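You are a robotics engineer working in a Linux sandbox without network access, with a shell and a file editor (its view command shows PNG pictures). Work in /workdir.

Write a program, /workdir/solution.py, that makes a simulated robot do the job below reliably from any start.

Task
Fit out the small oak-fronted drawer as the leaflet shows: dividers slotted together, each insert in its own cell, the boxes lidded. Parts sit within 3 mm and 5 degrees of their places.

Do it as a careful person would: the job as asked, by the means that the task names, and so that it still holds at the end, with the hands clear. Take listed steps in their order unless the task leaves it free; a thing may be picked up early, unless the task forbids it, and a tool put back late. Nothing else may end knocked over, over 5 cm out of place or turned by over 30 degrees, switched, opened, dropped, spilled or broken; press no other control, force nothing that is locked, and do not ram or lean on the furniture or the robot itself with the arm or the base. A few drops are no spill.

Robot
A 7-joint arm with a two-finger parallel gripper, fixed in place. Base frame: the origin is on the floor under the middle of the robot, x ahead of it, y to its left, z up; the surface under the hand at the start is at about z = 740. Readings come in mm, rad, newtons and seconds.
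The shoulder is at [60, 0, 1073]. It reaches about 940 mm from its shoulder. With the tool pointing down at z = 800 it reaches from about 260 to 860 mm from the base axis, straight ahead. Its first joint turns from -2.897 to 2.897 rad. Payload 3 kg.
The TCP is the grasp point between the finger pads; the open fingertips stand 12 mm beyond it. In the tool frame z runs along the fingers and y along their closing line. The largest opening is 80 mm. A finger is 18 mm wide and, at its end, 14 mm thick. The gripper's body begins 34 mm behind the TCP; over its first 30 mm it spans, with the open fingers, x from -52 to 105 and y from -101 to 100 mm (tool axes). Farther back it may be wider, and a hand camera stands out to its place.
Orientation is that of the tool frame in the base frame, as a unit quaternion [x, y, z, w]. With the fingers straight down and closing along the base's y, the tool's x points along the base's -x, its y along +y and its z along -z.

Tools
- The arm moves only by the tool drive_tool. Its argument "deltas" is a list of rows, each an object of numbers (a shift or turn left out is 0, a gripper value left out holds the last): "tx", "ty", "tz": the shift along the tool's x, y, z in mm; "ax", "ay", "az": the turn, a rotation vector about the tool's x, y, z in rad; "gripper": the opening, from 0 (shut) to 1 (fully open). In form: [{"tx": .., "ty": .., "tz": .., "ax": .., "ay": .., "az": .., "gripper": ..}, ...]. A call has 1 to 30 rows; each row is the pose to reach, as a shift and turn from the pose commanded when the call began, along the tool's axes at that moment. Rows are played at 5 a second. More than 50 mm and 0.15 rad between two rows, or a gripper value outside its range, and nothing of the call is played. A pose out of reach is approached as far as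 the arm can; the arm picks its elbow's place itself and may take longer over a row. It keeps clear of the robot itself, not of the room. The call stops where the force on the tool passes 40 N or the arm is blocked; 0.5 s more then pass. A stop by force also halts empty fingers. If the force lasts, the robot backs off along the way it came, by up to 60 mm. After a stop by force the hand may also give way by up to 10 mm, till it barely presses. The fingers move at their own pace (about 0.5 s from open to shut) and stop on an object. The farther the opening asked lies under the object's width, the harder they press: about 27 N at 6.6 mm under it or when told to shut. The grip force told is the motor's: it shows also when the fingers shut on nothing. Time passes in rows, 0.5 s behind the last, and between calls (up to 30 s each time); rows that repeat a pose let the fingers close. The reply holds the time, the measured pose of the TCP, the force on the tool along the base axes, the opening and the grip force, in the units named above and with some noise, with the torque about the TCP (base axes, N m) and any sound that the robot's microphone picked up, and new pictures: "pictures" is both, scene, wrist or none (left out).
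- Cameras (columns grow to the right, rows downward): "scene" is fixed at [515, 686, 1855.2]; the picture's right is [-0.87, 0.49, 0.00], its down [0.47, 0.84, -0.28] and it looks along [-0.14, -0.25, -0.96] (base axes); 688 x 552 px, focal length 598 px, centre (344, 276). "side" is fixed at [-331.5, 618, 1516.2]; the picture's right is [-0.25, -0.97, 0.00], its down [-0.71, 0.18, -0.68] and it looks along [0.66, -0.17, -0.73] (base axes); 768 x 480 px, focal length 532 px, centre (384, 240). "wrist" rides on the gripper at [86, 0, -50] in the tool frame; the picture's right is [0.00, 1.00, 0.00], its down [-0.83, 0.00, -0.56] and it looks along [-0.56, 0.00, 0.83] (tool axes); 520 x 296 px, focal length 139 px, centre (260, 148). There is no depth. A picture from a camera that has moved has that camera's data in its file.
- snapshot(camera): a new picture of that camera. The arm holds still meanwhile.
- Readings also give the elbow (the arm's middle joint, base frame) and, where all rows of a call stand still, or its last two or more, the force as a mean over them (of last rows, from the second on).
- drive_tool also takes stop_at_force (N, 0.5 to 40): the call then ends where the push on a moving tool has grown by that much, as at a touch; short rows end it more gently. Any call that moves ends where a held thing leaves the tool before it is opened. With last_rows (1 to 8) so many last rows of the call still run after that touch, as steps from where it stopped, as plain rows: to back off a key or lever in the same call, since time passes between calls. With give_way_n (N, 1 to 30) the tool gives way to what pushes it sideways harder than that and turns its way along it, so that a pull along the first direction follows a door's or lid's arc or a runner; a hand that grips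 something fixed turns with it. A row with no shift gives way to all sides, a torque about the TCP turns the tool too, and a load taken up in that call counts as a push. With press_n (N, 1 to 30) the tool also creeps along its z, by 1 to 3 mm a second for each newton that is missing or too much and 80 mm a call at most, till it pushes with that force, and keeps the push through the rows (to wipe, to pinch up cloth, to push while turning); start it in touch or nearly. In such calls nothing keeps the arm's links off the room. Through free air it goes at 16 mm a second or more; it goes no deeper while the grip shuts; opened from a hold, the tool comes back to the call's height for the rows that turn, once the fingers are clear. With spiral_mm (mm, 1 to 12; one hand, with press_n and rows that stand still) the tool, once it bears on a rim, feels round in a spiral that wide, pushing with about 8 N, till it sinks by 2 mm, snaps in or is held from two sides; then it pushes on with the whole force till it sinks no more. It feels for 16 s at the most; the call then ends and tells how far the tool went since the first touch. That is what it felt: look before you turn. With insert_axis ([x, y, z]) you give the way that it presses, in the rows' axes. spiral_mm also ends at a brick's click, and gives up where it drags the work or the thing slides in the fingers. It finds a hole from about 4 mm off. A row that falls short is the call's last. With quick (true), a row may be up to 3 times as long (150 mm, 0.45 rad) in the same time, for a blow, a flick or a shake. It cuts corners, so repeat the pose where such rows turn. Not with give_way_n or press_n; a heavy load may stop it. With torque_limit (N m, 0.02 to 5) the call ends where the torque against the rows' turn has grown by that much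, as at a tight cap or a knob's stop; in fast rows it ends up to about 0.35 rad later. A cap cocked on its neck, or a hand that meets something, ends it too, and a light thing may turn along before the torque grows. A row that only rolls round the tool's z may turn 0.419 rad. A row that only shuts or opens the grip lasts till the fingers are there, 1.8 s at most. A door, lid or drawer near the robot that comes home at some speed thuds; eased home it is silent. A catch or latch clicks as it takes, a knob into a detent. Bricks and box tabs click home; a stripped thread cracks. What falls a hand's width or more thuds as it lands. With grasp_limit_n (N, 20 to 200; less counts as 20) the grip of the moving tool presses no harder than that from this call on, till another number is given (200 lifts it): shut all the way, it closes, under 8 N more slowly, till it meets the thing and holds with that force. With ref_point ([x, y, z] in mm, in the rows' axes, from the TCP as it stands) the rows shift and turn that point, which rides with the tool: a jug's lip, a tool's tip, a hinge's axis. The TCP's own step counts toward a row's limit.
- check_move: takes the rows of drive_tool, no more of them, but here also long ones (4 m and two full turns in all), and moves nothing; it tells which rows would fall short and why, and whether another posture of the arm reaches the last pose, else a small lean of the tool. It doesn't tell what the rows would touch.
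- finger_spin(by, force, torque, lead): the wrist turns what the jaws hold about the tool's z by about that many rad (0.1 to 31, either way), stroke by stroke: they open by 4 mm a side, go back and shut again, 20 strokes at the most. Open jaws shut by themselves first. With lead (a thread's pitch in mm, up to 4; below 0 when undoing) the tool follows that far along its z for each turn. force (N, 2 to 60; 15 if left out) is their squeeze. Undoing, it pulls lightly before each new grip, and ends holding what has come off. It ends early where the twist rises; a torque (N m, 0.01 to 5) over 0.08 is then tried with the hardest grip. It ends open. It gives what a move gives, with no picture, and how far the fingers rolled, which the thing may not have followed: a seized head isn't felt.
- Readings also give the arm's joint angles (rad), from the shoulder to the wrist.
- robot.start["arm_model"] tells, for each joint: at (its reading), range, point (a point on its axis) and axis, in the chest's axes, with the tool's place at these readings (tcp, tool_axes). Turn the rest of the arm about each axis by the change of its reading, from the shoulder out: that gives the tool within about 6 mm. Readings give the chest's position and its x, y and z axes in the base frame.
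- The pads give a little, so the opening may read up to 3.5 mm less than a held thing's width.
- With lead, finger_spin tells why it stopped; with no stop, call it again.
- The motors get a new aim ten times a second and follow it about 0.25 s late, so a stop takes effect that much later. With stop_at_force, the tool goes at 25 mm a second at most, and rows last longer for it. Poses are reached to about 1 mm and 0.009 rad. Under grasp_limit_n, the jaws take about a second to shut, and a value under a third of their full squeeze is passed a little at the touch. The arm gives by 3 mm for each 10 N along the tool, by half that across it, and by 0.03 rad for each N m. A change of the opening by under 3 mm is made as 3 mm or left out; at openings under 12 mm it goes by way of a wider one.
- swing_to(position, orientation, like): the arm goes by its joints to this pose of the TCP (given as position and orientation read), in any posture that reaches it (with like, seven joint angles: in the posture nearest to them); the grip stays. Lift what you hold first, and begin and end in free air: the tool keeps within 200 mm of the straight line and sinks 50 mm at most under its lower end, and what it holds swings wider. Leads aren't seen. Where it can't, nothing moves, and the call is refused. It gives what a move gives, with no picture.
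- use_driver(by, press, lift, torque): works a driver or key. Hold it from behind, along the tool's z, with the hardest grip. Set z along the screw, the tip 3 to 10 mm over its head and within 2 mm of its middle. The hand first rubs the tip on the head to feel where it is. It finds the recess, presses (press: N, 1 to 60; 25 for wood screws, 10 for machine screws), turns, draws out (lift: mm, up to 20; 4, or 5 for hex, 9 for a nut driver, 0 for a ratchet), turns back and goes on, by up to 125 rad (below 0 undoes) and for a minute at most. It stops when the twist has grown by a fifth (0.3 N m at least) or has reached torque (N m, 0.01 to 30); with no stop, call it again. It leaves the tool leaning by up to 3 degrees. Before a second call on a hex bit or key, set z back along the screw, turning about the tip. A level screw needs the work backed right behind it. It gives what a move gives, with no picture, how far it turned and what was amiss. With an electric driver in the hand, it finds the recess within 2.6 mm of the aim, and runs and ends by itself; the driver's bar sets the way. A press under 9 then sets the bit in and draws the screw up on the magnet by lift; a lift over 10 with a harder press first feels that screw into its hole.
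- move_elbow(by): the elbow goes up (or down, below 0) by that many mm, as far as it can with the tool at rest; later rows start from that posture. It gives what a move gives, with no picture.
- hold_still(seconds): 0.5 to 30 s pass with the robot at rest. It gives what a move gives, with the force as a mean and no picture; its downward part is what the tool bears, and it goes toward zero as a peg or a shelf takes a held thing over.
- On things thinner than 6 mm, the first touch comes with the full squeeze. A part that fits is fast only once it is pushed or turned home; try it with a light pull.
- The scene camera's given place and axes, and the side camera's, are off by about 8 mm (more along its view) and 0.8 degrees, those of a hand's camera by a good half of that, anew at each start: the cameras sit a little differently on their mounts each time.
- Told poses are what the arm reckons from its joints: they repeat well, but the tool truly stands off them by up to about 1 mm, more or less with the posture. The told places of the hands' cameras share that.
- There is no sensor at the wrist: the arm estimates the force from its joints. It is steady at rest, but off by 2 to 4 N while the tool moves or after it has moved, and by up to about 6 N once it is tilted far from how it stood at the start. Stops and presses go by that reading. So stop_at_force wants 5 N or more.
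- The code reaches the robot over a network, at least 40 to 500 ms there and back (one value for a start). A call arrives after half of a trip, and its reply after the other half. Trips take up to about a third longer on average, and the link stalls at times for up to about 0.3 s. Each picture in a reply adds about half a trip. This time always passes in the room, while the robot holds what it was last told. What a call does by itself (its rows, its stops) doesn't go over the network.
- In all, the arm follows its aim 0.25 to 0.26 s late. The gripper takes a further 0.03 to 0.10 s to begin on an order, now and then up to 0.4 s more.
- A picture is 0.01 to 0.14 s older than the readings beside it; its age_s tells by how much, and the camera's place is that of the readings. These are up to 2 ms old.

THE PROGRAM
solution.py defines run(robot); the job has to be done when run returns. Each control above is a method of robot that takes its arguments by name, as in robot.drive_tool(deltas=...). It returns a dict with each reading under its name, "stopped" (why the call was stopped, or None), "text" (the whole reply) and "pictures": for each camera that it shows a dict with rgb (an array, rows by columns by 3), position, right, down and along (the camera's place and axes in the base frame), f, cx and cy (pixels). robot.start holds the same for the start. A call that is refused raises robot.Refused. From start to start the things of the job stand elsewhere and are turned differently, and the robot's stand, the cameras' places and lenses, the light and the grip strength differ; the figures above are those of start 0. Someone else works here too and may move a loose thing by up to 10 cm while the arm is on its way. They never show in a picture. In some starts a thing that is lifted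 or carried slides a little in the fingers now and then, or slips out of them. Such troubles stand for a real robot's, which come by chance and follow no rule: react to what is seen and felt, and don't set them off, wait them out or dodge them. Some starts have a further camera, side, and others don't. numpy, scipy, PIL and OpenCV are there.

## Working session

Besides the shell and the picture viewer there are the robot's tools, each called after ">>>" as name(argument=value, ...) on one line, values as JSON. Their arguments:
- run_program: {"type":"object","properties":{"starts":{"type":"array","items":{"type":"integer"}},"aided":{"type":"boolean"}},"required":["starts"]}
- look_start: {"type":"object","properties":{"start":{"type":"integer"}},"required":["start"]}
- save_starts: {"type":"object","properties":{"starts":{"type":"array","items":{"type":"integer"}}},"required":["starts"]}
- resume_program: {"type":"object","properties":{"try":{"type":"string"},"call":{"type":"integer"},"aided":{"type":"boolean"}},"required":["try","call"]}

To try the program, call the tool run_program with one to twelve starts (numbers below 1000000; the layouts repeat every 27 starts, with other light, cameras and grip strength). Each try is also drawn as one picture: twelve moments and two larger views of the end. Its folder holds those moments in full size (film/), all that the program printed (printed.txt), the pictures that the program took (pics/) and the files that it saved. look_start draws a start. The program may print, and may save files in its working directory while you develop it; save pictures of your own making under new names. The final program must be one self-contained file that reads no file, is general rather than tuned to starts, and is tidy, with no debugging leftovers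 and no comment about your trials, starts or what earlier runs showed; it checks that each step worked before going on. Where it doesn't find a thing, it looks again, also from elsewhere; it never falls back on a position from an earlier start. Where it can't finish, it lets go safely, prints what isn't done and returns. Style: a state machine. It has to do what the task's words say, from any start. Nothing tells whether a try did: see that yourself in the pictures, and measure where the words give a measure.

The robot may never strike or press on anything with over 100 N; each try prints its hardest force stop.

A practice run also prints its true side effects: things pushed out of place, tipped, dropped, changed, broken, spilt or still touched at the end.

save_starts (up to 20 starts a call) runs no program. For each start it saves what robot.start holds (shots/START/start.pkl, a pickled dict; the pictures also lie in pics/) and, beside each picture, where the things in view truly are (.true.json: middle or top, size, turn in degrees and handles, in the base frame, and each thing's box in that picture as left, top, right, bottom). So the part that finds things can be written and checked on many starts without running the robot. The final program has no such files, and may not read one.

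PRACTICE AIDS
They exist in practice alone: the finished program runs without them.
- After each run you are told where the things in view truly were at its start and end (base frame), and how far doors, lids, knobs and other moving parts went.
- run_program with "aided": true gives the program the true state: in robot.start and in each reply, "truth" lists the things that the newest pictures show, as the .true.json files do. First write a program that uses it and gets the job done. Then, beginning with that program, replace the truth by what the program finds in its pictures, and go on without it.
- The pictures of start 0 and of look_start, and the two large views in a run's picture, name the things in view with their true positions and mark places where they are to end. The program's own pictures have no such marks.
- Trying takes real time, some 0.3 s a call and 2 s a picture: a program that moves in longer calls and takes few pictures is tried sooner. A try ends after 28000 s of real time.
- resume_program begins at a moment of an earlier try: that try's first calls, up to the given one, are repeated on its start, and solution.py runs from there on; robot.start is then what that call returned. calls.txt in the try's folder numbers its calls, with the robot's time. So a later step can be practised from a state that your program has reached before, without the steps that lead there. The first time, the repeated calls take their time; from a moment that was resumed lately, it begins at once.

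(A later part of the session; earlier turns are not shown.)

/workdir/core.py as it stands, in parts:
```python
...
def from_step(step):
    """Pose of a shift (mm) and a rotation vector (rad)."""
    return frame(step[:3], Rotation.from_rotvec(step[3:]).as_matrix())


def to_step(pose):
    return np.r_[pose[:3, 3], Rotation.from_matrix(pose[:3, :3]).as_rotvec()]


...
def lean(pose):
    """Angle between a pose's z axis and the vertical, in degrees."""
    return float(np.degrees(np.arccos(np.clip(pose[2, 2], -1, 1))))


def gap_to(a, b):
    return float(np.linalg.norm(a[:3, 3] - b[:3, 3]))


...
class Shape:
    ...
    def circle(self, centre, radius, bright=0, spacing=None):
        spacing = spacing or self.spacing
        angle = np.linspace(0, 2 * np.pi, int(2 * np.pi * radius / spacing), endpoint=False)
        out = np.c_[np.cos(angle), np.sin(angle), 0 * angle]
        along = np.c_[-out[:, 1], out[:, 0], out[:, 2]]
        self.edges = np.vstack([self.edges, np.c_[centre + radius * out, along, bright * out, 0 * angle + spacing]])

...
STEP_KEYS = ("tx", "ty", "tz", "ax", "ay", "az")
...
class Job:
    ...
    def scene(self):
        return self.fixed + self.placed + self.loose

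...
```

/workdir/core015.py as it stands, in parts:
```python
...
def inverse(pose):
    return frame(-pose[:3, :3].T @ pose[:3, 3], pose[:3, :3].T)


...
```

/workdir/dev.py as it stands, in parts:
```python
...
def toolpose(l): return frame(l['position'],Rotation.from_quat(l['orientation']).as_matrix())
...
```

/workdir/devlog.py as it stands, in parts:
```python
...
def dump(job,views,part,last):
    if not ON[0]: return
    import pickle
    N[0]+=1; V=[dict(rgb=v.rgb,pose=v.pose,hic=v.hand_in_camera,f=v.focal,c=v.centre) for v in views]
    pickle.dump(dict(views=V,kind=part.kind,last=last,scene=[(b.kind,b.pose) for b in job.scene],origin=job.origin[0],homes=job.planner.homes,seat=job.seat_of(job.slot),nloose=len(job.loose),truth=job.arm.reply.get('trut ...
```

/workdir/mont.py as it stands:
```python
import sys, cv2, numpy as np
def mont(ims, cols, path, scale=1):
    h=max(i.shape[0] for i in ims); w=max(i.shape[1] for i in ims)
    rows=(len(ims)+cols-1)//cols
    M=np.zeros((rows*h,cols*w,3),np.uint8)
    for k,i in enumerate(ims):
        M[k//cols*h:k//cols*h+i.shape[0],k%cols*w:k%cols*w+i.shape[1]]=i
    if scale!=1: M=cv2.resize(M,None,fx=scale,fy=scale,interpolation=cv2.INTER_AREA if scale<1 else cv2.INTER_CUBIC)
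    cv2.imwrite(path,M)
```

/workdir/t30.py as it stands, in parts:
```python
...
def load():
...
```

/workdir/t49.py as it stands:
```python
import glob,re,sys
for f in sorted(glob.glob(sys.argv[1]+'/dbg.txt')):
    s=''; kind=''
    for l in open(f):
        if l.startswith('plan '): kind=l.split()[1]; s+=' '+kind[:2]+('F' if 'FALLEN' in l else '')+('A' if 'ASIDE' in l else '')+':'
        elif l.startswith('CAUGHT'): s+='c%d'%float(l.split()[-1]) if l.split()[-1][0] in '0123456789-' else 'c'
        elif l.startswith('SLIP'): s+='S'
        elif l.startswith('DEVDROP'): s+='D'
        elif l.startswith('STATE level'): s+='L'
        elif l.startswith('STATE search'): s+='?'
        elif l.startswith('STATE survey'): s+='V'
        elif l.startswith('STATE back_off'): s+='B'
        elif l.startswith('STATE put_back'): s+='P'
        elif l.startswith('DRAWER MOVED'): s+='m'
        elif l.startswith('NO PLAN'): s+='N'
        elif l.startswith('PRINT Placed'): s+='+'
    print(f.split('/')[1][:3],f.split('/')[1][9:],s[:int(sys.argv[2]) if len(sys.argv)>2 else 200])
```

```bash
cd /workdir && cat dev.py | head -120; cat t50.py; python3 t49.py 'runs/020_*' 600
```

```text
import pickle, numpy as np, cv2
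from core import *
from mont import mont
np.set_printoptions(precision=2,suppress=True,linewidth=200)
CAMT=frame([86.2,0,-51],Rotation.from_rotvec([-0.468,-0.468,1.520]).as_matrix())
def toolpose(l): return frame(l['position'],Rotation.from_quat(l['orientation']).as_matrix())
def wview(l,mount=None):
    m=np.eye(4) if mount is None else mount
    return mkview(l['pictures']['wrist'],mount,inverse(CAMT@m),l['finger_gap'])
def mkview(p,m,hic,gap):
    v=View(p,m); v.hand_in_camera=hic; v.riders=[(np.eye(4),grown(hand_boxes(gap)[:7],[2]*6+[0]))]; return v
def overlay(v,seen,k=3,crop=None,flip=True):
    im=cv2.resize(v.rgb[...,::-1].copy(),None,fx=k,fy=k,interpolation=cv2.INTER_CUBIC); allp=[]
    for e in seen:
        if e.view is not v or not len(e.points): continue
        uv=e.pixels(e.points); allp.append(uv)
        for a,m,c in zip(uv,e.misses(),e.contrast):
            col=(255,128,0) if c<.04 else (0,255,0) if abs(m)<.5 else (0,0,255)
            cv2.circle(im,tuple(((a+.5)*k-.5).round().astype(int)),1,col,-1)
    if crop:
        c=np.vstack(allp) if allp else np.array([[260,148.]]); c=(c.min(0)+c.max(0))/2
        c=np.clip((c*k).astype(int),crop,np.array(im.shape[1::-1])-crop); im=im[c[1]-crop:c[1]+crop,c[0]-crop:c[0]+crop]
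    return im[::-1,::-1] if flip else im
def kind_of(n):
    for k in SHAPES:
        if n.endswith(k): return k
def true_bodies(T):
    out=[]
    for t in T:
        k=kind_of(t['name'])
        if k: out.append(Body(SHAPES[k],flat(*t['centre'][:2],746 if 'divider' in k else 740,t['yaw'])))
    return out
def true_drawer(B):
    d=[b for b in B if 'divider' in b.kind]; c=np.mean([b.pose[:3,3] for b in d],0); y=heading(d[0].pose[:3,0])%180
    if y>170:y-=180
    return Body(DRAWER,flat(c[0],c[1],740,y-90)@shift(305,9))
from dev import *
D=[d for d in pickle.load(open('div.pkl','rb')) if d['pics'] and d['score']>0.5 and d['run'][:3]!='017']
q=[5,15,50,85,95]
for k in ('long','short'):
  for pert in ((0,0),):
    R=[]
    for d in D:
        if k not in d['kind']: continue
        i,p,gap,z=d['pics'][0]; v=mkview(p,d['m'],d['hic'],gap); pv=grip_pivot(d['held'])
        held=d['held']@pv@from_step(np.array([pert[0],0,0,0,pert[1],0]))@inverse(pv)
        h,tip=divider_in_hand(d["kind"],held,v,1.2); st=to_step(inverse(held@pv)@h@pv); R.append((st[0],tip*1e3*np.sign(pv[0,0]),st[5]*1e3))
        if pert==(0,0): d['x']=to_step(inverse(held)@h)[0]; d['tip']=tip
    R=np.array(R); print(k,pert,'x',np.percentile(R[:,0],q).round(1),'tip',np.percentile(R[:,1],q).round(),'yaw',np.percentile(R[:,2],q).round())
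ims=[]
for j,d in enumerate([d for d in D if 'short' in d['kind']][:72]):
    i,p,gap,z=d['pics'][0]; v=mkview(p,d['m'],d['hic'],gap).from_hand(); pose=d['held']@shift(d['x'])
    eye=place(inverse(pose),v.pose[:3,3]); s=np.sign(eye[0])
    Y,X=np.meshgrid(np.arange(-8,8,.125),np.arange(86,108,.125))
    px=v.project(place(pose,np.stack([s*X,Y,0*X+39],-1)))[0].astype(np.float32)
    im=cv2.remap(v.rgb[...,::-1].copy(),px[...,0],px[...,1],cv2.INTER_CUBIC)
    for x in (95.5,98.5): cv2.line(im,(0,int((x-86)*8)),(34,int((x-86)*8)),(255,0,0),1)
    cv2.putText(im,f"{abs(eye[0]):.0f} {d['x']*s:.1f} {d['tip']*1e3*s:.0f}",(2,12),0,.4,(0,0,255),1); ims.append(im)
mont(ims,12,'v/a.png',1)
020 108 V lo:S? loFA:? loF: loF:
020 116 V lo:c12+ lo:+ sh:+ sh:+ sh:c8+ bo:+ bo:+ bo:+ li:+ li:+ li:+ st:+ bl:+ bl:+ cu:+ cu:+
020 118 V lo:+ lo:+ sh:+ sh:+ sh:+ bo:+ bo:+ bo:+ li:+ li:+ li:+ st:S? st:+ bl:+ bl:+ cu:+ cu:c8c9c9c8c8c9c8c8P cu:+
020 121 V lo:+ lo:+ sh:L+ sh:c14c36Lmc24L+ sh:c48S?m+ bo:+ bo: bo:+ bo:+ li:c10c9c9c9c9c9+ li:+ li:c10c10+ st:+ bl:+ bl:S? bl:+ cu:+ cu:+
020 124 V lo:+ lo:c10+ sh:Lc12L+ sh:c12c13Lc12Lc14Lc14Lc11Lc8Lc10P sh:+ sh:+ bo:+ bo:+ bo:+ li:+ li:c11+ li:+ st:+ bl:+ bl:+ cu:c13+ cu:+
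020 127 V lo:? lo:c4Lc3Lc4Lc5Lc6Lc6Lc7Lc6P lo:c6c6Lc7Lc7Lc8Lc9Lc9Lc9P lo:c7Lc7Lc0Lc8Lc9Lc1Lc10Lc2P lo:c10Lc11Lc4Lc13Lc14L
020 131 V lo:+ lo:+ sh:c15L+ sh:+ sh:+ bo:+ bo:+ bo:+ li:+ li:+ li:+ st:+ bl:+ bl:+ cu:+ cu:+
020 43 V lo:? loF:LS? loFA:? loF:L? lo:c1Lc1Lmc2Lc2Lc3Lc3Lc18Lc4P lo:c3c3Lc4Lc4Lc5Lc5Lc5Lc5P lo:c4c3Lc4Lc5Lc5Lc5Lc5Lc5P lo:
```

```bash
cd /workdir && ls; python3 - <<'E'
import json,glob
f=glob.glob('shots/0/pics/*scene.true.json')[0]
T=json.load(open(f)); T=T if isinstance(T,list) else T[list(T)[0]]
for t in T[:6]: print(t)
print([t['name'] for t in T])
E
ls runs/020_start43 | grep -v "^ov"; head -c 900 runs/020_start43/printed.txt
```

```text
__pycache__
an1.py
an10.py
an11.py
an12.py
an13.py
an14.py
an15.py
an2.py
an3.py
an4.py
an5.py
an6.py
an7.py
an8.py
an9.py
build.sh
core.py
core015.py
core017.py
core018.py
core019.py
d0.pkl
d1.pkl
dev.py
devcfg.json
devlog.py
devrun.py
div.pkl
exp.py
fit0.py
fit1.py
geo.py
lg.sh
m0.pkl
mkdiv.py
mont.py
old_job.txt
ovm.py
p0.pkl
pics
r1.txt
r2.txt
replay.py
runs
shots
solution.py
src
src018
src019
start0
state.pkl
t1.py
t10.py
t11.py
t12.py
t13.py
t14.py
t2.py
t20.py
t21.py
t22.py
t23.py
t24.py
t25.py
t26.py
t27.py
t28.py
t29.py
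t3.py
t30.py
t31.py
t32.py
t4.py
t40.py
t41.py
t42.py
t43.py
t44.py
t45.py
t46.py
t47.py
t48.py
t49.py
t5.py
t50.py
t6.py
t7.py
t8.py
t9.py
v
xlib.py
calls.txt
dbg.txt
film
film.png
log.pkl
pics
printed.txt
search007.pkl
search015.pkl
search022.pkl
search034.pkl
solution.py
CAP
cpu 130 calls 521Traceback (most recent call last):
  File "<stdin>", line 4, in <module>
TypeError: 'float' object is not subscriptable
```

```bash
cd /workdir && for r in 43 127 124; do echo == $r; grep -n -A12 "STATE measure" runs/020_start$r/dbg.txt | grep -v "pic \|settle" | head -$([ $r = 124 ] && echo 0 || echo 14) | cut -c1-170; done; grep -v "pic " runs/020_start124/dbg.txt | grep "STATE insert\|^top\|CAUGHT\|^in hand\|^insert\|^plan" | sed -n 1,75p | cut -c1-120
```

```text
== 43
17:STATE measure 93.8 call 18
18-in hand 6.34 -0.69 [ 0.    0.11  0.    2.6   5.53 -1.07]
20-sight 0.83 [ 0.3 -0.8 -0.2 -1.3  0.7  0.5]
21-STATE insert 93.8 call 18
23-top 0 [-0.14  0.4  -0.69  3.57  1.32  1.13]
24-in hand 0.98 0.0 [  0.    -0.    -0.     0.86 -33.87   0.21]
26-lower 14.59 [ 0.2 -2.1  2.1] stopped in row 4: the force on the tool 
27-lower 9.69 [-2.7  1.  -1. ] stopped in row 3: the force on the tool 
28-lower 3.99 [-2.5  1.1  0.5] stopped in row 3: the force on the tool 
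29-lower 3.99 [-1.9  0.8  0. ] stopped in row 2: the force on the tool 
--
54:STATE measure 163.4 call 47
55-in hand 1.5 1.17 [  0.     0.11  -0.    -5.55 -46.45   0.42]
57-sight 0.85 [ 0.  -1.2 -0.7 -2.1  1.7  0.4]
== 127
17:STATE measure 98.6 call 18
18-in hand 6.99 0.06 [ 0.    0.28 -0.   -0.09  1.54 -0.85]
20-sight 0.78 [-0.1 -0.1 -0.  -0.8  0.2 -0.3]
21-STATE insert 98.6 call 18
23-top 0 [-0.22  0.36  0.24  2.74 -2.85 -0.1 ]
24-lower 1.15 [ 0.5  0.1 -0.3] stopped in row 9: the force on the tool 
25-in hand 0.01 0.0 [  0.     0.03   0.    -0.02 -33.67   0.28]
27-lower 12.45 [ 2.7 -1.5  0.7] stopped in row 5: the force on the tool 
28-insert 0.45 drop 22.5 [ 2.4 -1.5  1.5] 5.9
29-STATE check 113.8 call 26
--
53:STATE measure 167.7 call 40
54-in hand 5.21 -0.21 [ 0.    0.22 -0.   -0.05  6.03 -0.78]
56-sight 0.8 [ 0.1 -0.2  0.  -0.6 -0.4  0. ]
== 124
plan long divider at (0, -33) [248.68 598.43 746.  ]   [18.0, 180.0, 11.0] lean 0.0 (5.275668220655788, 0.0, 0) 0.0 marg
in hand 4.26 0.06 [ 0.   -0.25 -0.    3.37  6.53  1.  ]
STATE insert 94.0 call 18
top 0 [-0.04 -0.03 -0.39 -2.94  0.09  1.48]
in hand 5.17 0.0 [-0.   -0.04 -0.    3.86  4.71 -3.13]
insert -0.01 drop 21.0 [-1.7 -1.7  3.2] 5.5
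plan long divider at (0, 33) [338.44 509.65 746.  ]   [18.0, 180.0, 4.1] lean 0.0 (5.275668220655788, 0.0, 0) 0.0 margin
in hand 5.6 0.27 [-0.   -0.24 -0.    2.12  4.84 -1.1 ]
STATE insert 127.2 call 33
top 0 [-0.37  0.16  0.64  2.04  2.54 -3.67]
in hand 5.73 0.0 [ 0.    0.1   0.   -2.22  2.95  1.88]
CAUGHT long divider 0 10.14
in hand 5.71 0.06 [ 0.   -0.04 -0.    1.3   3.25 -0.75]
STATE insert 144.8 call 48
top 1 [ 0.27 -0.38  0.59 -1.96  3.65 -3.24]
in hand 3.95 0.0 [-0.    0.22 -0.   -2.23 18.14  5.84]
insert 0.11 drop 0.0 [-1.6 -4.8  3.3] 6.0
plan short divider at (66, 0) [219.77 627.54 746.  ]   [28.0, 0.0, 3.6] lean 10.0 (5.275668220655788, 0.0, 0) 0.0 margin
in hand 0.0 0.0 [  0.     0.01   0.     3.03 -53.92  -2.92]
in hand 0.0 0.0 [ -0.    -0.03  -0.     2.67 -64.42  -3.07]
STATE insert 204.2 call 82
top 0 [-0.47 -0.1   0.14 -4.48  2.22  1.19]
in hand 0.12 0.0 [ -0.    -0.05   0.     3.11 -73.36   0.22]
CAUGHT short divider 0 12.72
in hand 0.0 0.0 [  0.    -0.07   0.     2.4  -87.83  -0.16]
in hand 0.0 0.0 [ -0.     0.01   0.     2.13 -53.97   0.19]
STATE insert 228.8 call 99
top 1 [ 0.31 -0.09  0.29  1.17  2.88 -1.8 ]
in hand 0.08 0.0 [  0.    -0.04   0.     1.91 -43.21  -0.01]
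insert -0.53 drop 0.0 [-1.3 -3.6  4.1] 6.0
plan short divider at (0, 0) [308.06 539.39 746.  ]   [18.0, 180.0, 5.5] lean 0.0 (5.275668220655788, 0.0, 0) 0.0 margin
in hand 0.0 0.0 [-0.   -0.07  0.    2.22 -7.1   1.65]
STATE insert 271.0 call 121
top 0 [-0.11  0.02 -0.09 -1.32  3.73 -4.11]
in hand 0.57 0.0 [  0.    -0.08   0.     0.62 -16.97  -0.23]
CAUGHT short divider 0 12.71
in hand 0.02 0.48 [  0.    -0.06   0.     1.32 -16.8   -0.54]
STATE insert 287.3 call 134
top 1 [-0.08  0.36 -0.14  6.95  1.9   5.47]
in hand 0.13 0.0 [ -0.    -0.04   0.     0.38 -19.45   1.36]
CAUGHT short divider 1 13.06
in hand 0.03 0.09 [  0.    -0.06   0.     0.74 -26.65  -0.4 ]
in hand 0.0 0.0 [-0.   -0.03 -0.   -0.41 -3.67  2.84]
STATE insert 317.1 call 156
top 2 [-0.45 -0.17 -0.31  1.62  4.35 -1.16]
in hand 4.46 0.0 [  0.     0.02  -0.     1.45 -61.54  -3.96]
CAUGHT short divider 2 12.69
in hand 0.15 0.96 [  0.    -0.04   0.     1.58 -65.81  -4.79]
in hand 0.0 0.0 [  0.     0.08   0.     1.2  -10.26  -2.54]
STATE insert 338.6 call 169
top 3 [-0.13  0.3  -0.56  6.78 -0.86  1.26]
in hand 0.04 0.0 [  0.    -0.12   0.    -0.22 -73.46  -2.6 ]
CAUGHT short divider 3 14.44
in hand 0.0 0.0 [ -0.    -0.1   -0.     0.11 -48.51  -0.2 ]
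in hand 0.0 0.0 [ 0.   -0.05  0.    1.04  2.4  -1.02]
STATE insert 361.4 call 183
top 4 [-0.03 -0.25  0.36 -0.86 -2.04  0.59]
in hand 0.0 0.0 [-0.    0.05  0.   -0.42 53.02  2.83]
CAUGHT short divider 4 14.36
in hand 0.0 0.0 [ 0.    0.03  0.    0.23 36.52  0.36]
in hand 0.0 0.0 [  0.    -0.05   0.     0.64 -15.05  -0.65]
STATE insert 383.2 call 196
top 5 [ 0.07  0.12  0.53  3.25  7.6  -1.74]
in hand 0.0 0.0 [-0.    0.04 -0.   -0.72 32.45  3.03]
CAUGHT short divider 5 11.84
in hand 0.0 0.0 [ 0.    0.01 -0.   -0.11 17.39  0.42]
in hand 0.0 0.0 [-0.   -0.01 -0.    0.02 -9.77 -0.31]
STATE insert 404.6 call 209
top 6 [-0.54  0.29 -0.19  0.97  3.04  0.64]
in hand 0.0 0.0 [-0.    0.06 -0.   -0.35 -1.45  2.67]
CAUGHT short divider 6 8.72
in hand 0.0 0.0 [ -0.    -0.05  -0.    -0.09 -11.01  -0.43]
in hand 0.0 0.0 [ 0.    0.04  0.   -0.14 -6.91  0.54]
STATE insert 428.3 call 225
top 7 [ 0.38  0.25  0.    2.29 -4.6  -2.  ]
```

```bash
cd /workdir && python3 - <<'E'
import json,glob
f=glob.glob('shots/0/pics/*scene.true.json')[0]
T=json.load(open(f)); print({k:(v if not isinstance(v,list) else len(v)) for k,v in T.items()})
L=[v for v in T.values() if isinstance(v,list)][0]
for t in L[:5]: print(t)
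print([t['name'] for t in L])
E
cat geo.py | head -30; sed -n 15,26p runs/020_start43/calls.txt | cut -c1-200
```

```text
{'time_s': 0.0, 'things': 16}
{'name': 'long divider', 'centre': [108.0, 740.0, 766.0], 'size': [265.0, 6.0, 40.0], 'yaw': 45.0, 'tilt': 0, 'foot_top_z': [746.0, 786.0], 'box': [532, 303, 569, 447]}
{'name': 'long divider', 'centre': [197.0, 651.0, 766.0], 'size': [265.0, 6.0, 40.0], 'yaw': 45.0, 'tilt': 0, 'foot_top_z': [746.0, 786.0], 'box': [462, 284, 502, 426]}
{'name': 'short divider', 'centre': [79.0, 770.0, 766.0], 'size': [199.0, 6.0, 40.0], 'yaw': 45.0, 'tilt': 0, 'foot_top_z': [746.0, 786.0], 'box': [558, 326, 589, 436]}
{'name': 'short divider', 'centre': [138.0, 711.0, 766.0], 'size': [199.0, 6.0, 40.0], 'yaw': 45.0, 'tilt': 0, 'foot_top_z': [746.0, 786.0], 'box': [512, 314, 543, 422]}
{'name': 'short divider', 'centre': [168.0, 681.0, 766.0], 'size': [199.0, 6.0, 40.0], 'yaw': 45.0, 'tilt': 0, 'foot_top_z': [746.0, 786.0], 'box': [489, 307, 520, 415]}
['long divider', 'long divider', 'short divider', 'short divider', 'short divider', 'walnut box', 'walnut lid', 'walnut box', 'walnut lid', 'walnut box', 'walnut lid', 'steel brush cup', 'cherry lipstick block', 'steel brush cup', 'cherry lipstick block', 'black ring stand']
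import numpy as np, pickle, json, cv2
def load(s):
    return pickle.load(open(f'/workdir/shots/{s}/start.pkl','rb'))
def ray(p,u,v):
    d=np.array(p['along'])+(u-p['cx'])/p['f']*np.array(p['right'])+(v-p['cy'])/p['f']*np.array(p['down'])
    return np.array(p['position']),d/np.linalg.norm(d)
def hit(p,u,v,z):
    o,d=ray(p,u,v); return o+d*(z-o[2])/d[2]
def tri(obs):
    A=np.zeros((3,3));b=np.zeros(3)
    for p,u,v in obs:
        o,d=ray(p,u,v);M=np.eye(3)-np.outer(d,d);A+=M;b+=M@o
    return np.linalg.solve(A,b)
def proj(p,X):
    X=np.asarray(X,float)-p['position']
    z=X@p['along']
    return np.stack([p['cx']+p['f']*(X@p['right'])/z,p['cy']+p['f']*(X@p['down'])/z],-1)
def truth(s):
    T={}
    for c in ['scene','side','wrist']:
        try:
            for t in json.load(open(f'/workdir/shots/{s}/pics/000_{c}.true.json'))['things']:
                T[(t['name'],tuple(t['centre']))]=t
        except FileNotFoundError: pass
    return list(T.values())
15 86.8 s snapshot
16 88.2 s drive_tool
17 89.6 s drive_tool
18 93.8 s drive_tool
19 96.4 s drive_tool
20 97.3 s drive_tool
21 98.3 s drive_tool
22 99.3 s drive_tool
23 100.3 s drive_tool
24 101.3 s drive_tool
25 103.7 s drive_tool
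26 103.7 s snapshot
```

```bash
cd /workdir && for r in 43 127; do grep -n "^sits\|SEARCH\|^plan" runs/020_start$r/dbg.txt | head -12 | cut -c1-190; done; python3 - <<'E'
import pickle,glob,numpy as np
from dev import *
# lateral drift of the told pose across pure lowering calls
R=[]
for f in glob.glob('runs/020_*/log.pkl'):
    L=pickle.load(open(f,'rb'))
    for (n0,k0,a),(n,k,b) in zip(L,L[1:]):
        if n=='drive_tool' and k.get('stop_at_force')==7 and not b['stopped'] and 'position' in a:
            r=k['deltas'][-1]; want=toolpose(a)@from_step(np.array([r[x] for x in STEP_KEYS]))
            R.append(to_step(inverse(want)@toolpose(b))*MRAD)
R=np.array(R); print(len(R),R.mean(0),R.std(0),np.abs(R).max(0))
E
```

```text
9:plan long divider at (0, -33) [249.87 599.28 746.  ]   [18.0, 180.0, 11.1] lean 0.0 (7.130024374818163, 0.0, 0) 0.0 margin 77.25
34:sits long divider at (0, -33) 2 True 0.19 [-0.31  0.41  0.11 -1.48] 0.26 29.04 [-1.3  1.1 25.6 34.2 25.1 -6.8]
40:sits long divider at (0, -33) 5 False 0.31 [-0.38  0.66  0.47 -6.13] 0.7 58.78 [ -7.8   0.4  29.3   9.3 224.9  -2. ]
45:SEARCH 5 0.7 [476.28 340.06 796.78] lean 12.89 [ -3.38 -32.79  56.78]
47:plan long divider at (0, -33) [473.27 343.34 777.29] FALLEN  [45.9, 0.0, 9.2] lean 18.56 (7.130024374818163, 0.0, -14) 0.0 margin 96.36
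68:sits long divider at (0, -33) 5 False 0.2 [ 0.24 -0.65  0.13 -3.62] 0.73 68.97 [   21.5   -41.1    35.4 -1577.5  -218.7  -158.3]
73:SEARCH 5 0.73 [478.28 307.85 782.98] lean 91.12 [ 20.82 -54.15  42.98]
75:plan long divider at (0, -33) [464.65 293.21 783.37] FALLEN ASIDE [48.0, 180.0, 7.6] lean 13.76 (-75, 0.0, 0.0) 90 margin 26.21
87:sits long divider at (0, -33) 5 False 0.16 [ 0.91  0.68  0.23 10.68] 0.69 93.86 [   91.1   -68.5    90.7    -8.7 -2222.9  2214.2]
92:SEARCH 5 0.69 [480.2  210.62 838.64] lean 90.23 [  90.97 -121.5    98.64]
94:plan long divider at (0, -33) [494.45 224.66 838.72] FALLEN  [60.4, 180.0, 18.0] lean 65.86 (7.130024374818163, 0.0, -26) 0.0 margin 36.56
125:sits long divider at (0, -33) 2 True 0.18 [-0.74 -0.22  0.04 -6.52] 0.21 26.2 [ 1.2 -0.3 24.8  4.1 10.2 -7.3]
9:plan long divider at (0, -33) [108.66 739.91 746.  ]   [18.0, 180.0, 11.5] lean 0.0 (22.0, 0.0, 0) 0.0 margin 62.52
32:sits long divider at (0, -33) 2 True 0.14 [ 0.13  0.1   0.41 -2.46] 0.29 28.89 [ 1.1  0.5 25.2 17.7 27.1 -2.7]
38:sits long divider at (0, -33) 5 False 0.22 [ 0.56  0.32  1.39 -2.  ] 0.61 92.78 [    0.2    -0.1    66.5 -3120.7     1.    320.2]
43:SEARCH 5 0.61 [334.49 481.31 794.88] lean 168.28 [ -3.82 -32.97  54.88]
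45:plan long divider at (0, -33) [197.43 651.22 746.  ]   [18.0, 0.0, 12.4] lean 0.0 (22.0, 0.0, 0) 0.0 margin 52.15
186:plan long divider at (0, -33) [197.95 651.72 745.67]   [18.0, 0.0, 15.3] lean 10.0 (22.0, 0.0, 0) 0.0 margin 50.36
321:plan long divider at (0, -33) [197.82 652.5  745.93]   [18.0, 0.0, 16.3] lean 10.0 (22.0, 0.0, 0) 0.0 margin 55.0
463:plan long divider at (0, -33) [196.48 650.71 745.35]   [18.0, 0.0, 17.7] lean 0.0 (22.0, 0.0, 0) 0.0 margin 52.02
29 [ 0.38 -0.03 -0.3   0.19 -0.47  0.53] [0.65 0.3  0.71 1.48 3.73 2.04] [2.12 0.71 2.38 5.1  8.92 4.47]
```

```bash
cd /workdir && python3 - <<'E'
import pickle,glob,numpy as np
from dev import *
np.set_printoptions(precision=2,suppress=True,linewidth=220)
for run,(i0,i1) in (('020_start43',(18,27)),('020_start127',(18,25)),('020_start124',(121,160))):
    L=pickle.load(open(f'runs/{run}/log.pkl','rb')); a=L[i0][2]; print(run)
    for i in range(i0+1,i1):
        n,k,b=L[i]
        if n!='drive_tool': continue
        r=k['deltas'][-1]; st=np.array([r[x] for x in STEP_KEYS]); want=toolpose(a)@from_step(st)
        e=lambda P: Rotation.from_matrix(P[:3,:3]@np.diag([-1,1,-1])).as_euler('xyz',degrees=True)
        print(i,len(k['deltas']),k.get('stop_at_force'),'S' if b['stopped'] else '-','want',want[:3,3],e(want),'got',np.array(b['position']),e(toolpose(b)),'F',np.array(b['contact_force']))
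        a=b
E
```

```text
020_start43
19 5 12 - want [483.08 333.59 847.01] [ -0.2    0.   135.04] got [483.8 333.9 847.4] [ -0.41   0.08 135.44] F [ 0.2  0.9 -1.2]
20 2 None - want [483.08 333.59 847.01] [ -0.2    0.   135.04] got [483.  333.2 847.2] [  0.09  -0.21 134.87] F [ 0.6  0.8 -1.5]
21 2 None - want [483.08 333.59 847.01] [ -0.2    0.   135.04] got [482.8 334.4 847. ] [ -0.41   0.08 134.97] F [-0.9  0.4 -2.4]
22 2 None - want [483.08 333.59 847.01] [ -0.2    0.   135.04] got [482.9 333.1 846.8] [ -0.41   0.08 134.97] F [-0.5  0.3 -2.1]
23 2 None - want [483.08 333.59 847.01] [ -0.2    0.   135.04] got [483.9 333.6 846.4] [  0.09  -0.21 135.33] F [-0.7  0.8 -1.8]
24 2 None - want [483.08 333.59 847.01] [ -0.2    0.   135.04] got [482.7 333.4 847.7] [ -0.41   0.08 134.97] F [ 0.   0.6 -0.8]
25 9 7 - want [482.7  333.4  828.01] [ -0.41   0.08 134.97] got [484.1 331.8 829.1] [ -0.44  -0.43 134.97] F [ 2.7 -3.   2.3]
020_start127
19 6 12 - want [352.62 463.4  845.35] [  0.01   0.23 134.97] got [352.2 463.3 845.1] [ -0.15   0.06 134.97] F [-0.6  1.2 -1.5]
20 9 7 S want [352.2  463.3  826.35] [ -0.15   0.06 134.97] got [353.8 462.5 827.5] [ -0.25  -0.6  135.08] F [ 0.5  0.1 -0.3]
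22 6 6 S want [353.8  462.5  802.85] [ -0.25  -0.6  135.08] got [354.6 461.7 815.3] [ -0.2   -1.32 134.97] F [ 2.7 -1.5  0.7]
23 4 6 - want [354.6  461.7  802.85] [ -0.2   -1.32 134.97] got [354.8 461.4 803.3] [ -0.05  -1.38 134.93] F [ 2.4 -1.5  1.5]
24 3 None - want [354.8 461.4 803.3] [ -0.05  -1.38 134.93] got [354.7 461.2 802.9] [ -0.05  -1.38 134.93] F [ 0.5  1.3 -0.7]
020_start124
122 4 None - want [506.17 364.39 885.41] [  -0.39   -0.08 -135.06] got [506.3 364.9 884.5] [  -0.36    0.02 -135.33] F [-1.5 -2.1  2.1]
123 5 12 - want [506.17 364.39 846.41] [  -0.39   -0.08 -135.06] got [506.3 364.6 846.6] [  -0.36    0.03 -134.82] F [-1.1 -3.5  0.6]
124 2 None - want [506.17 364.39 846.41] [  -0.39   -0.08 -135.06] got [506.3 364.6 846.6] [  -0.36    0.03 -134.82] F [-1.  -3.6  0.6]
125 2 None - want [506.17 364.39 846.41] [  -0.39   -0.08 -135.06] got [505.8 364.2 846.2] [  -0.58   -0.51 -135.33] F [-1.5 -3.2  0.1]
126 2 None - want [506.17 364.39 846.41] [  -0.39   -0.08 -135.06] got [506.9 364.7 846. ] [  -0.36    0.03 -134.82] F [-1.2 -3.3  0.1]
127 2 None - want [506.17 364.39 846.41] [  -0.39   -0.08 -135.06] got [505.7 364.3 846.8] [  -0.36    0.02 -135.33] F [-0.3 -3.1  0. ]
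128 2 None - want [506.17 364.39 846.41] [  -0.39   -0.08 -135.06] got [505.8 364.3 845.8] [  -0.41   -0.08 -134.82] F [-0.6 -3.3  1.4]
129 2 None - want [506.17 364.39 846.41] [  -0.39   -0.08 -135.06] got [506.5 364.5 847. ] [  -0.36    0.02 -135.33] F [-0.8 -4.6  0.4]
130 2 None - want [506.17 364.39 846.41] [  -0.39   -0.08 -135.06] got [506.1 364.3 846.5] [  -0.32    0.13 -134.82] F [-0.2 -3.7  0.2]
131 9 7 S want [506.1  364.3  827.41] [  -0.32    0.13 -134.82] got [506.6 365.1 833.7] [  -0.41   -0.7  -134.97] F [ 0.  -3.8  2.9]
133 5 None - want [506.17 364.39 866.41] [  -0.39   -0.08 -135.06] got [505.3 363.3 866.9] [  -0.4     0.54 -134.97] F [-1.3 -1.3 -1.1]
134 5 None - want [538.14 396.05 885.41] [  -0.39   -0.08 -135.06] got [538.6 396.4 885.4] [  -0.24   -0.27 -135.33] F [-2.2 -4.9  2.1]
135 4 None - want [506.3  365.01 885.56] [  -0.43   -0.01 -135.02] got [506.2 364.2 885.1] [  -0.68    0.16 -134.82] F [ 0.3 -2.2 -0.3]
136 5 12 - want [506.3  365.01 846.56] [  -0.43   -0.01 -135.02] got [506.5 364.8 846.5] [  -0.19   -0.17 -134.82] F [ 0.3 -0.5 -0.2]
137 2 None - want [506.3  365.01 846.56] [  -0.43   -0.01 -135.02] got [506.4 365.  846.6] [  -0.72    0.05 -135.33] F [ 0.7 -0.5 -1.1]
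138 2 None - want [506.3  365.01 846.56] [  -0.43   -0.01 -135.02] got [506.4 365.1 846.4] [  -0.19   -0.17 -134.82] F [ 0.8 -0.2 -1. ]
139 2 None - want [506.3  365.01 846.56] [  -0.43   -0.01 -135.02] got [506.3 365.2 847.5] [  -0.72    0.05 -134.82] F [ 0.3 -0.1 -1.2]
140 2 None - want [506.3  365.01 846.56] [  -0.43   -0.01 -135.02] got [506.5 365.3 846.1] [  -0.19   -0.17 -135.33] F [-0.3  0.  -1.3]
141 2 None - want [506.3  365.01 846.56] [  -0.43   -0.01 -135.02] got [505.4 365.  846.3] [  -0.72    0.05 -134.82] F [-0.4 -0.7 -1.3]
142 2 None - want [506.3  365.01 846.56] [  -0.43   -0.01 -135.02] got [507.  364.4 846.8] [  -0.17    0.19 -135.23] F [-1.5 -1.5 -1.4]
143 2 None - want [506.3  365.01 846.56] [  -0.43   -0.01 -135.02] got [506.  365.7 846.8] [  -0.3    -0.12 -134.82] F [-2.7 -2.3  0.1]
144 2 None - want [506.3  365.01 846.56] [  -0.43   -0.01 -135.02] got [506.5 364.8 846.8] [  -0.3    -0.12 -134.82] F [-3.  -1.7 -0.2]
145 2 None - want [506.3  365.01 846.56] [  -0.43   -0.01 -135.02] got [506.5 364.7 846.7] [  -0.83    0.09 -135.33] F [-2.8 -1.5  0.2]
146 9 7 S want [506.5  364.7  827.56] [  -0.83    0.09 -135.33] got [506.9 364.8 833.5] [  -0.83    0.09 -135.33] F [-2.1 -2.4  1.8]
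148 5 None - want [506.3  365.01 866.56] [  -0.43   -0.01 -135.02] got [504.9 365.  867.2] [  -0.32    0.13 -134.82] F [ 1.  -2.7 -1. ]
149 5 None - want [538.21 396.67 885.56] [  -0.43   -0.01 -135.02] got [538.8 396.7 885.2] [  -0.41   -0.08 -135.44] F [-1.1 -1.8  0.9]
150 8 None - want [414.6  465.39 875.31] [  -0.51   -0.03 -135.  ] got [414.2 464.9 874.9] [  -0.51   -0.03 -134.61] F [-1.8 -3.   1.5]
151 8 12 - want [414.2  464.9  840.31] [  -0.51   -0.03 -134.61] got [414.7 465.3 841. ] [  -0.42    0.18 -134.57] F [-2.  -1.5  3.5]
152 3 None - want [414.7 465.3 841. ] [  -0.42    0.18 -134.57] got [413.8 464.9 841. ] [  -0.64   -0.35 -134.61] F [-1.4 -1.2  2.1]
153 2 12 - want [414.6  465.39 840.31] [  -0.51   -0.03 -135.  ] got [414.6 465.4 840. ] [  -0.53    0.22 -135.08] F [-2.2 -1.4  1.6]
154 3 None - want [414.6 465.4 840. ] [  -0.53    0.22 -135.08] got [415.  465.7 840.2] [  -0.42    0.18 -135.08] F [-1.5 -1.3  1. ]
155 3 None - want [415.  465.7 860.2] [  -0.42    0.18 -135.08] got [415.2 465.5 859.8] [  -0.53    0.22 -135.08] F [-1.9 -1.3 -0.2]
156 8 None - want [538.42 396.78 885.56] [  -0.51   -0.03 -135.  ] got [538.1 396.4 886.2] [  -0.53    0.22 -135.08] F [-1.5 -1.6 -1.5]
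157 4 None - want [507.04 364.5  885.39] [  -0.44   -0.03 -135.14] got [507.5 364.8 885.2] [  -0.18   -0.42 -135.08] F [ 0.6 -1.8  1.2]
158 5 12 - want [507.04 364.5  846.39] [  -0.44   -0.03 -135.14] got [506.6 364.3 846.7] [  -0.53    0.22 -135.08] F [-0.5 -1.3  1.4]
159 9 7 S want [506.6  364.3  827.39] [  -0.53    0.22 -135.08] got [506.3 365.  833.7] [  -0.39   -0.34 -134.97] F [ 0.  -1.9  0.9]
```

```bash
cd /workdir && python3 - <<'E'
import pickle,glob,numpy as np
from dev import *
np.set_printoptions(precision=2,suppress=True,linewidth=220)
L=pickle.load(open(f'runs/020_start124/log.pkl','rb')); a=L[0][2]; C=toolpose(a)
for i in range(1,40):
    n,k,b=L[i]
    if n!='drive_tool': print(i,n); continue
    r=k['deltas'][-1]; st=from_step(np.array([r[x] for x in STEP_KEYS])); want=toolpose(a)@st; C=C@st
    print(i,'S' if b['stopped'] else '-','chain',(to_step(inverse(C)@toolpose(b))*MRAD).round(1),'reset',(to_step(inverse(want)@toolpose(b))*MRAD).round(1),b['position'],b['orientation'],b['ft_torque'])
    if b['stopped']: C=toolpose(b)
    a=b
E
```

```text
1 - chain [-0.3  0.7  0.3 -1.5  1.3  2. ] reset [-0.3  0.7  0.3 -1.5  1.3  2. ] [490.8, 364.4, 1053.5] [-0.334, 0.917, -0.074, -0.204] [0.19, -0.22, 0.1]
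2 - chain [-0.2 -0.3  0.3 -2.7 -0.8  1.2] reset [-0.8 -0.3 -0.3 -3.3 -1.6 -1.4] [542.2, 316.7, 884.7] [0.31, 0.945, 0.034, -0.098] [0.23, -0.18, 0.1]
3 - chain [ 0.1  0.2  0.3 -2.2 -2.1  0.3] reset [ 0.1  0.4 -0.1 -2.8  0.3 -1.6] [435.1, 427.7, 884.7] [-0.488, 0.867, -0.05, -0.092] [0.47, -0.22, 0.09]
4 - chain [ 0.4 -0.1  0.3 -3.2  2.8  2.4] reset [ 0.3 -0.3 -0.5 -0.4  4.1  2.2] [562.7, 298.8, 885.1] [-0.345, 0.933, -0.037, -0.1] [0.4, -0.16, 0.07]
5 - chain [ 0.3 -0.  -0.1 -0.7  0.8  3.6] reset [ 0.1 -0.1  0.1  2.4  3.7  1.2] [453.7, 405.8, 884.5] [0.921, -0.376, 0.099, 0.039] [0.37, -0.05, 0.17]
6 - chain [ 0.2  0.2  0.5 -0.1  2.4  0.5] reset [ 0.3 -0.1  0.7  1.4  2.1 -2.9] [495.6, 360.8, 884.0] [0.971, 0.213, 0.103, -0.023] [0.15, -0.25, 0.2]
7 - chain [-0.  -0.1  0.5 -1.3 -0.2 -1.8] reset [ 0.1  0.1  0.2 -1.6  2.2 -2.5] [547.9, 406.0, 984.5] [-0.333, 0.918, -0.073, -0.205] [0.63, -0.21, 0.03]
8 - chain [-0.5  0.3  0.3 -0.8  4.   2. ] reset [-1.   0.1  0.3  0.2  5.   3.7] [295.7, 587.9, 914.8] [-0.545, 0.809, -0.123, -0.181] [0.3, -0.07, 0.02]
9 - chain [ 0.1 -0.3  0.5 -0.2 -3.2 -1.3] reset [-1.2 -0.4  0.8 -2.4 -5.3 -4.7] [649.3, 120.8, 983.5] [-0.101, 0.972, -0.02, -0.213] [0.28, -0.23, -0.02]
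10 - chain [0.6 0.5 0.4 2.6 3.3 2.7] reset [0.2 0.5 0.5 2.9 6.6 3.8] [762.3, 256.5, 963.4] [-0.172, 0.985, -0.002, -0.003] [0.27, -0.2, -0.01]
11 - chain [ 0.1 -0.8  0.1 -0.4 -3.7 -0.9] reset [-1.2 -1.1  0.5 -3.9 -6.1 -3.6] [758.3, 30.0, 963.4] [-0.024, 1.0, 0.002, 0.003] [0.29, 0.08, 0.1]
12 - chain [-0.4  0.5  0.2  2.5  1.5 -0.1] reset [-1.3  1.2 -1.5  0.3  4.5  0.8] [245.0, 596.5, 855.5] [-0.383, 0.924, -0.001, -0.002] [0.41, -0.1, 0.15]
13 - chain [-0.5 -0.3  0.7  1.   5.2 -0.7] reset [-0.1 -0.8  0.5 -1.5  3.7 -0.6] [246.0, 594.0, 848.5] [-0.383, 0.924, 0.0, -0.002] [0.37, -0.01, 0.15]
14 - chain [ 0.2 -0.3  0.5  1.   5.2 -0.7] reset [ 0.3  0.  -0.2 -0.   0.   0. ] [245.1, 594.3, 779.2] [-0.383, 0.924, 0.0, -0.002] [0.25, 0.03, 0.16]
15 snapshot
16 - chain [-0.  -0.1 -0.   1.   5.2 -0.7] reset [-0.2  0.2 -0.5 -0.   0.   0. ] [245.1, 594.6, 779.7] [-0.383, 0.924, 0.0, -0.002] [0.28, -0.15, 0.09]
17 - chain [ 0.2 -0.3  0.2 -0.1  2.6 -0.7] reset [ 0.4 -0.2  0.2 -1.1 -2.6 -0. ] [245.0, 594.2, 803.5] [-0.383, 0.924, 0.001, -0.001] [0.2, -0.1, 0.1]
18 - chain [ 0.2  0.   0.5  0.8 -0.9  0.8] reset [-0.1  0.3  0.4  3.4 -0.8  1.5] [482.6, 332.5, 885.8] [0.924, -0.383, 0.002, -0.001] [0.25, -0.35, 0.08]
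19 - chain [ 0.1 -0.   0.1 -2.1 -0.8  2.3] reset [-0.  -0.  -0.4 -2.9  0.1  1.5] [482.6, 332.9, 847.5] [0.924, -0.382, 0.002, -0.001] [0.31, -0.18, 0.13]
20 - chain [ 0.2 -0.2  0.4 -1.4  1.1  2.3] reset [ 0.1 -0.2  0.3  0.8  1.8 -0. ] [482.8, 333.0, 827.8] [0.924, -0.382, 0.003, -0.001] [0.28, -0.23, 0.2]
21 snapshot
22 - chain [ 0.5 -0.3  0.5 -2.1 -0.8  4.1] reset [ 0.3 -0.1  0.  -0.8 -1.8  1.8] [483.1, 332.9, 803.1] [0.924, -0.383, 0.002, -0.001] [0.15, -0.33, 0.08]
23 - chain [ 0.5 -0.3  0.5 -4.  -0.   4.1] reset [-0.   0.   0.  -1.8  0.8 -0. ] [483.1, 332.9, 803.1] [0.924, -0.383, 0.002, 0.0] [0.17, -0.35, 0.1]
24 - chain [-0.   0.2  0.2 -2.1 -0.8  4.1] reset [-0.5  0.7 -0.2  1.8 -0.8  0. ] [482.2, 332.7, 848.3] [0.924, -0.383, 0.002, -0.001] [0.46, -0.24, 0.09]
25 - chain [-0.2  0.1  0.2  0.5  0.3  2.3] reset [-0.2 -0.1 -0.   2.6  1.1 -1.8] [482.1, 332.9, 878.3] [0.924, -0.382, 0.003, -0.002] [0.28, -0.25, 0.11]
26 - chain [-0.  -0.   0.1 -1.2 -3.8  1. ] reset [ 0.1  0.1 -0.2 -1.1 -4.3 -1.3] [476.9, 336.0, 862.7] [0.975, 0.222, -0.002, 0.001] [0.32, -0.12, 0.1]
27 - chain [ 0.1 -0.3  0.3 -0.2  3.9 -1.3] reset [ 0.3 -0.3  0.2 -0.   0.  -2.3] [334.7, 505.5, 853.8] [-0.384, 0.923, 0.0, 0.0] [0.32, 0.0, 0.25]
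28 - chain [-0.4 -0.4 -0.2 -0.1  3.9  4. ] reset [-0.6 -0.2 -0.5  0.   0.   5.3] [334.9, 505.7, 849.5] [-0.38, 0.925, 0.0, 0.0] [0.3, -0.03, 0.12]
29 - chain [ 0.2  0.2  0.1 -0.1  3.9  4. ] reset [ 0.4  0.6  0.3  0.   0.  -0. ] [333.7, 505.6, 778.7] [-0.38, 0.925, 0.0, 0.0] [0.35, -0.14, 0.24]
30 snapshot
31 - chain [0.2 0.2 0.2 0.6 2.1 4. ] reset [ 0.   0.   0.1  0.8 -1.8 -0. ] [333.7, 505.6, 778.6] [-0.38, 0.925, 0.0, 0.001] [0.36, -0.14, 0.26]
32 - chain [ 0.5  0.2 -0.3 -0.1  3.9  4. ] reset [ 0.3 -0.  -0.5 -0.8  1.8  0. ] [333.5, 505.4, 803.1] [-0.38, 0.925, 0.0, 0.0] [0.31, -0.04, 0.16]
33 - chain [ 0.3 -0.1  0.2 -1.3  1.5  5.5] reset [ 0.3 -1.1  0.3  2.6  1.7  1.5] [530.6, 379.8, 885.1] [0.924, -0.383, 0.001, -0.001] [0.0, -0.33, 0.1]
34 - chain [-0.  -0.1  0.2  0.7  4.1  1.8] reset [-0.4 -0.1 -0.1  2.   2.5 -3.7] [529.5, 379.8, 846.4] [0.925, -0.38, 0.001, -0.001] [0.26, 0.13, 0.07]
35 - chain [-0.4 -0.3  0.2 -1.8 -4.5 -3.7] reset [-0.3 -0.2  0.  -2.5 -8.6 -5.5] [529.6, 379.8, 846.3] [0.925, -0.379, -0.005, -0.001] [0.17, 0.11, 0.05]
36 - chain [ 0.2  0.2  0.4  0.2 -2.   0.8] reset [0.5 0.5 0.1 2.  2.5 4.5] [529.7, 378.7, 846.2] [0.924, -0.384, 0.001, -0.001] [0.1, -0.07, 0.06]
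37 - chain [-0.3  0.3  1.   2.3  0.6  5.3] reset [-0.4  0.1  0.6  2.   2.5  4.5] [529.3, 379.7, 845.7] [0.924, -0.384, 0.001, -0.001] [0.11, 0.05, 0.0]
38 - chain [ 0.3  0.2  0.5 -3.5 -0.2  1.6] reset [ 0.5 -0.  -0.6 -5.8 -0.7 -3.7] [530.1, 379.1, 846.9] [0.925, -0.38, -0.002, 0.002] [0.14, -0.09, 0.0]
39 - chain [-0.2  0.  -0.  -1.5  2.4 -3.9] reset [-0.4 -0.2 -0.5  2.   2.5 -5.5] [529.5, 379.9, 846.8] [0.925, -0.379, 0.001, -0.001] [0.37, -0.12, 0.09]
```

```bash
cd /workdir && cat > t51.py <<'E'
import pickle,glob,numpy as np
from dev import *
np.set_printoptions(precision=2,suppress=True,linewidth=220)
R=[];V=[];Q=[]
for f in sorted(glob.glob('runs/020_*/log.pkl')):
    L=pickle.load(open(f,'rb')); a=L[0][2]; C=toolpose(a); clean=True; pend=None
    for i in range(1,len(L)):
        n,k,b=L[i]
        if n=='snapshot': continue
        if n!='drive_tool': a=b; clean=False; continue
        r=k['deltas'][-1]; s=np.array([r[x] for x in STEP_KEYS]); C=C@from_step(s); P=toolpose(b)
        if b['stopped'] or 'reach' in b['text']: clean=False
        if clean: R.append(np.r_[P[:3,3]-C[:3,3],to_step(inverse(C)@P)*MRAD,P[:3,3],C[:3,3],len(Q)])
        w=toolpose(a)[:3,:3]@s[:3]
        if not b['stopped'] and np.abs(w[:2]).max()<0.01 and abs(w[2])>15 and np.abs(s[3:]).max()<1e-6 and b['finger_gap']>70: V.append(np.r_[P[:3,3]-toolpose(a)[:3,3]-w,(to_step(inverse(toolpose(a))@P)*MRAD)[3:]])
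        a=b
    Q.append(f)
pickle.dump((R,V),open('q.pkl','wb'))
E
python3 t51.py; python3 - <<'E'
import pickle,numpy as np
np.set_printoptions(precision=2,suppress=True,linewidth=220)
R,V=map(np.array,pickle.load(open('/workdir/q.pkl','rb'))); print(R.shape,V.shape)
print(R[:,:9].mean(0),R[:,:9].std(0))
for j in range(6): print(j,np.histogram(V[:,j],np.arange(-1.55,1.6,.1) if j<3 else np.arange(-11,12,2))[0])
for j in range(3): print('mod',np.histogram(R[:,9+j]%1,np.arange(-.05,1,.1))[0], np.histogram(R[:,j],np.arange(-1.25,1.3,.1))[0])
E
```

```text
(252, 16) (103, 6)
[-0.11 -0.03  0.03 -0.02  0.04 -0.03 -0.17  0.36  0.37] [0.39 0.34 0.38 0.4  0.35 0.39 2.57 2.77 2.59]
0 [ 0  0  0  0  0  0  0  0  0  4  4  6  7  5 13 13 20  9  5  2  6  3  3  0  2  1  0  0  0  0  0]
1 [ 0  0  0  0  0  0  0  1  2  1  1  5 13 14  7 13 14  8  4  8  2  1  2  1  2  4  0  0  0  0  0]
2 [ 0  0  0  0  0  2  0  0  2  3  3  6  8  7  7 12 13  8 11  6  7  5  1  1  1  0  0  0  0  0  0]
3 [ 0  0  0  4 14 69 10  3  2  1  0]
4 [ 0  0  0  7 22 54 17  2  0  1  0]
5 [ 0  0  0  1 16 71 14  0  0  0  1]
mod [19 31 21 27 18 23 28 37 26 22] [ 0  2  5  1  3  8 10 17 19 28 25 24 24 19 20 14 14  8  6  2  1  1  0  0  0]
mod [23 24 26 18 30 26 31 23 31 20] [ 1  0  0  2  3  1  5  9 12 23 26 33 32 30 32 14  9  8  6  2  2  1  0  0  0]
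mod [26 26 25 19 21 31 23 31 31 19] [ 0  0  2  0  3  3  5  7 16 19 31 22 20 27 22 27 14 13  9  6  2  0  1  0  1]
```

```bash
cd /workdir && cat > t52.py <<'E'
import pickle,glob,numpy as np,cv2
from dev import *
D=[]
for j,f in enumerate(sorted(glob.glob('runs/020_*/log.pkl'))+sorted(glob.glob('runs/019_*/log.pkl'))):
    L=pickle.load(open(f,'rb')); seq=[]
    for n,k,b in L[1:]:
        if n!='drive_tool': continue
        P=toolpose(b)
        if seq and (gap_to(P,seq[0])>3 or b['stopped'] or 'stop_at_force' in k or 'gripper' in k['deltas'][0]): seq=[]
        for S in seq:
            s=to_step(inverse(S)@P); D.append(np.r_[P[:3,3]-S[:3,3],s*MRAD,j,P[:3,3],lean(P)])
        if not b['stopped']: seq.append(P)
D=np.array(D); pickle.dump(D,open('q2.pkl','wb')); print(D.shape)
im=np.full((620,930,3),255,np.uint8); rng=np.random.default_rng(0)
for c,(a,b,sc) in enumerate(((0,1,70),(0,2,70),(3,4,70),(3,5,70),(6,7,9),(7,8,9))):
    for d in D:
        p=(d[[a,b]]*sc+rng.uniform(-3,3,2)+155+(310*(c%3),310*(c//3))).astype(int); cv2.circle(im,tuple(p.tolist()),1,(0,0,0) if np.abs(d[6:9]).max()<3 else (0,0,255),-1)
cv2.imwrite('v/a.png',im)
E
rm -f v/a.png; python3 t52.py
```

```text
(3804, 14)
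```

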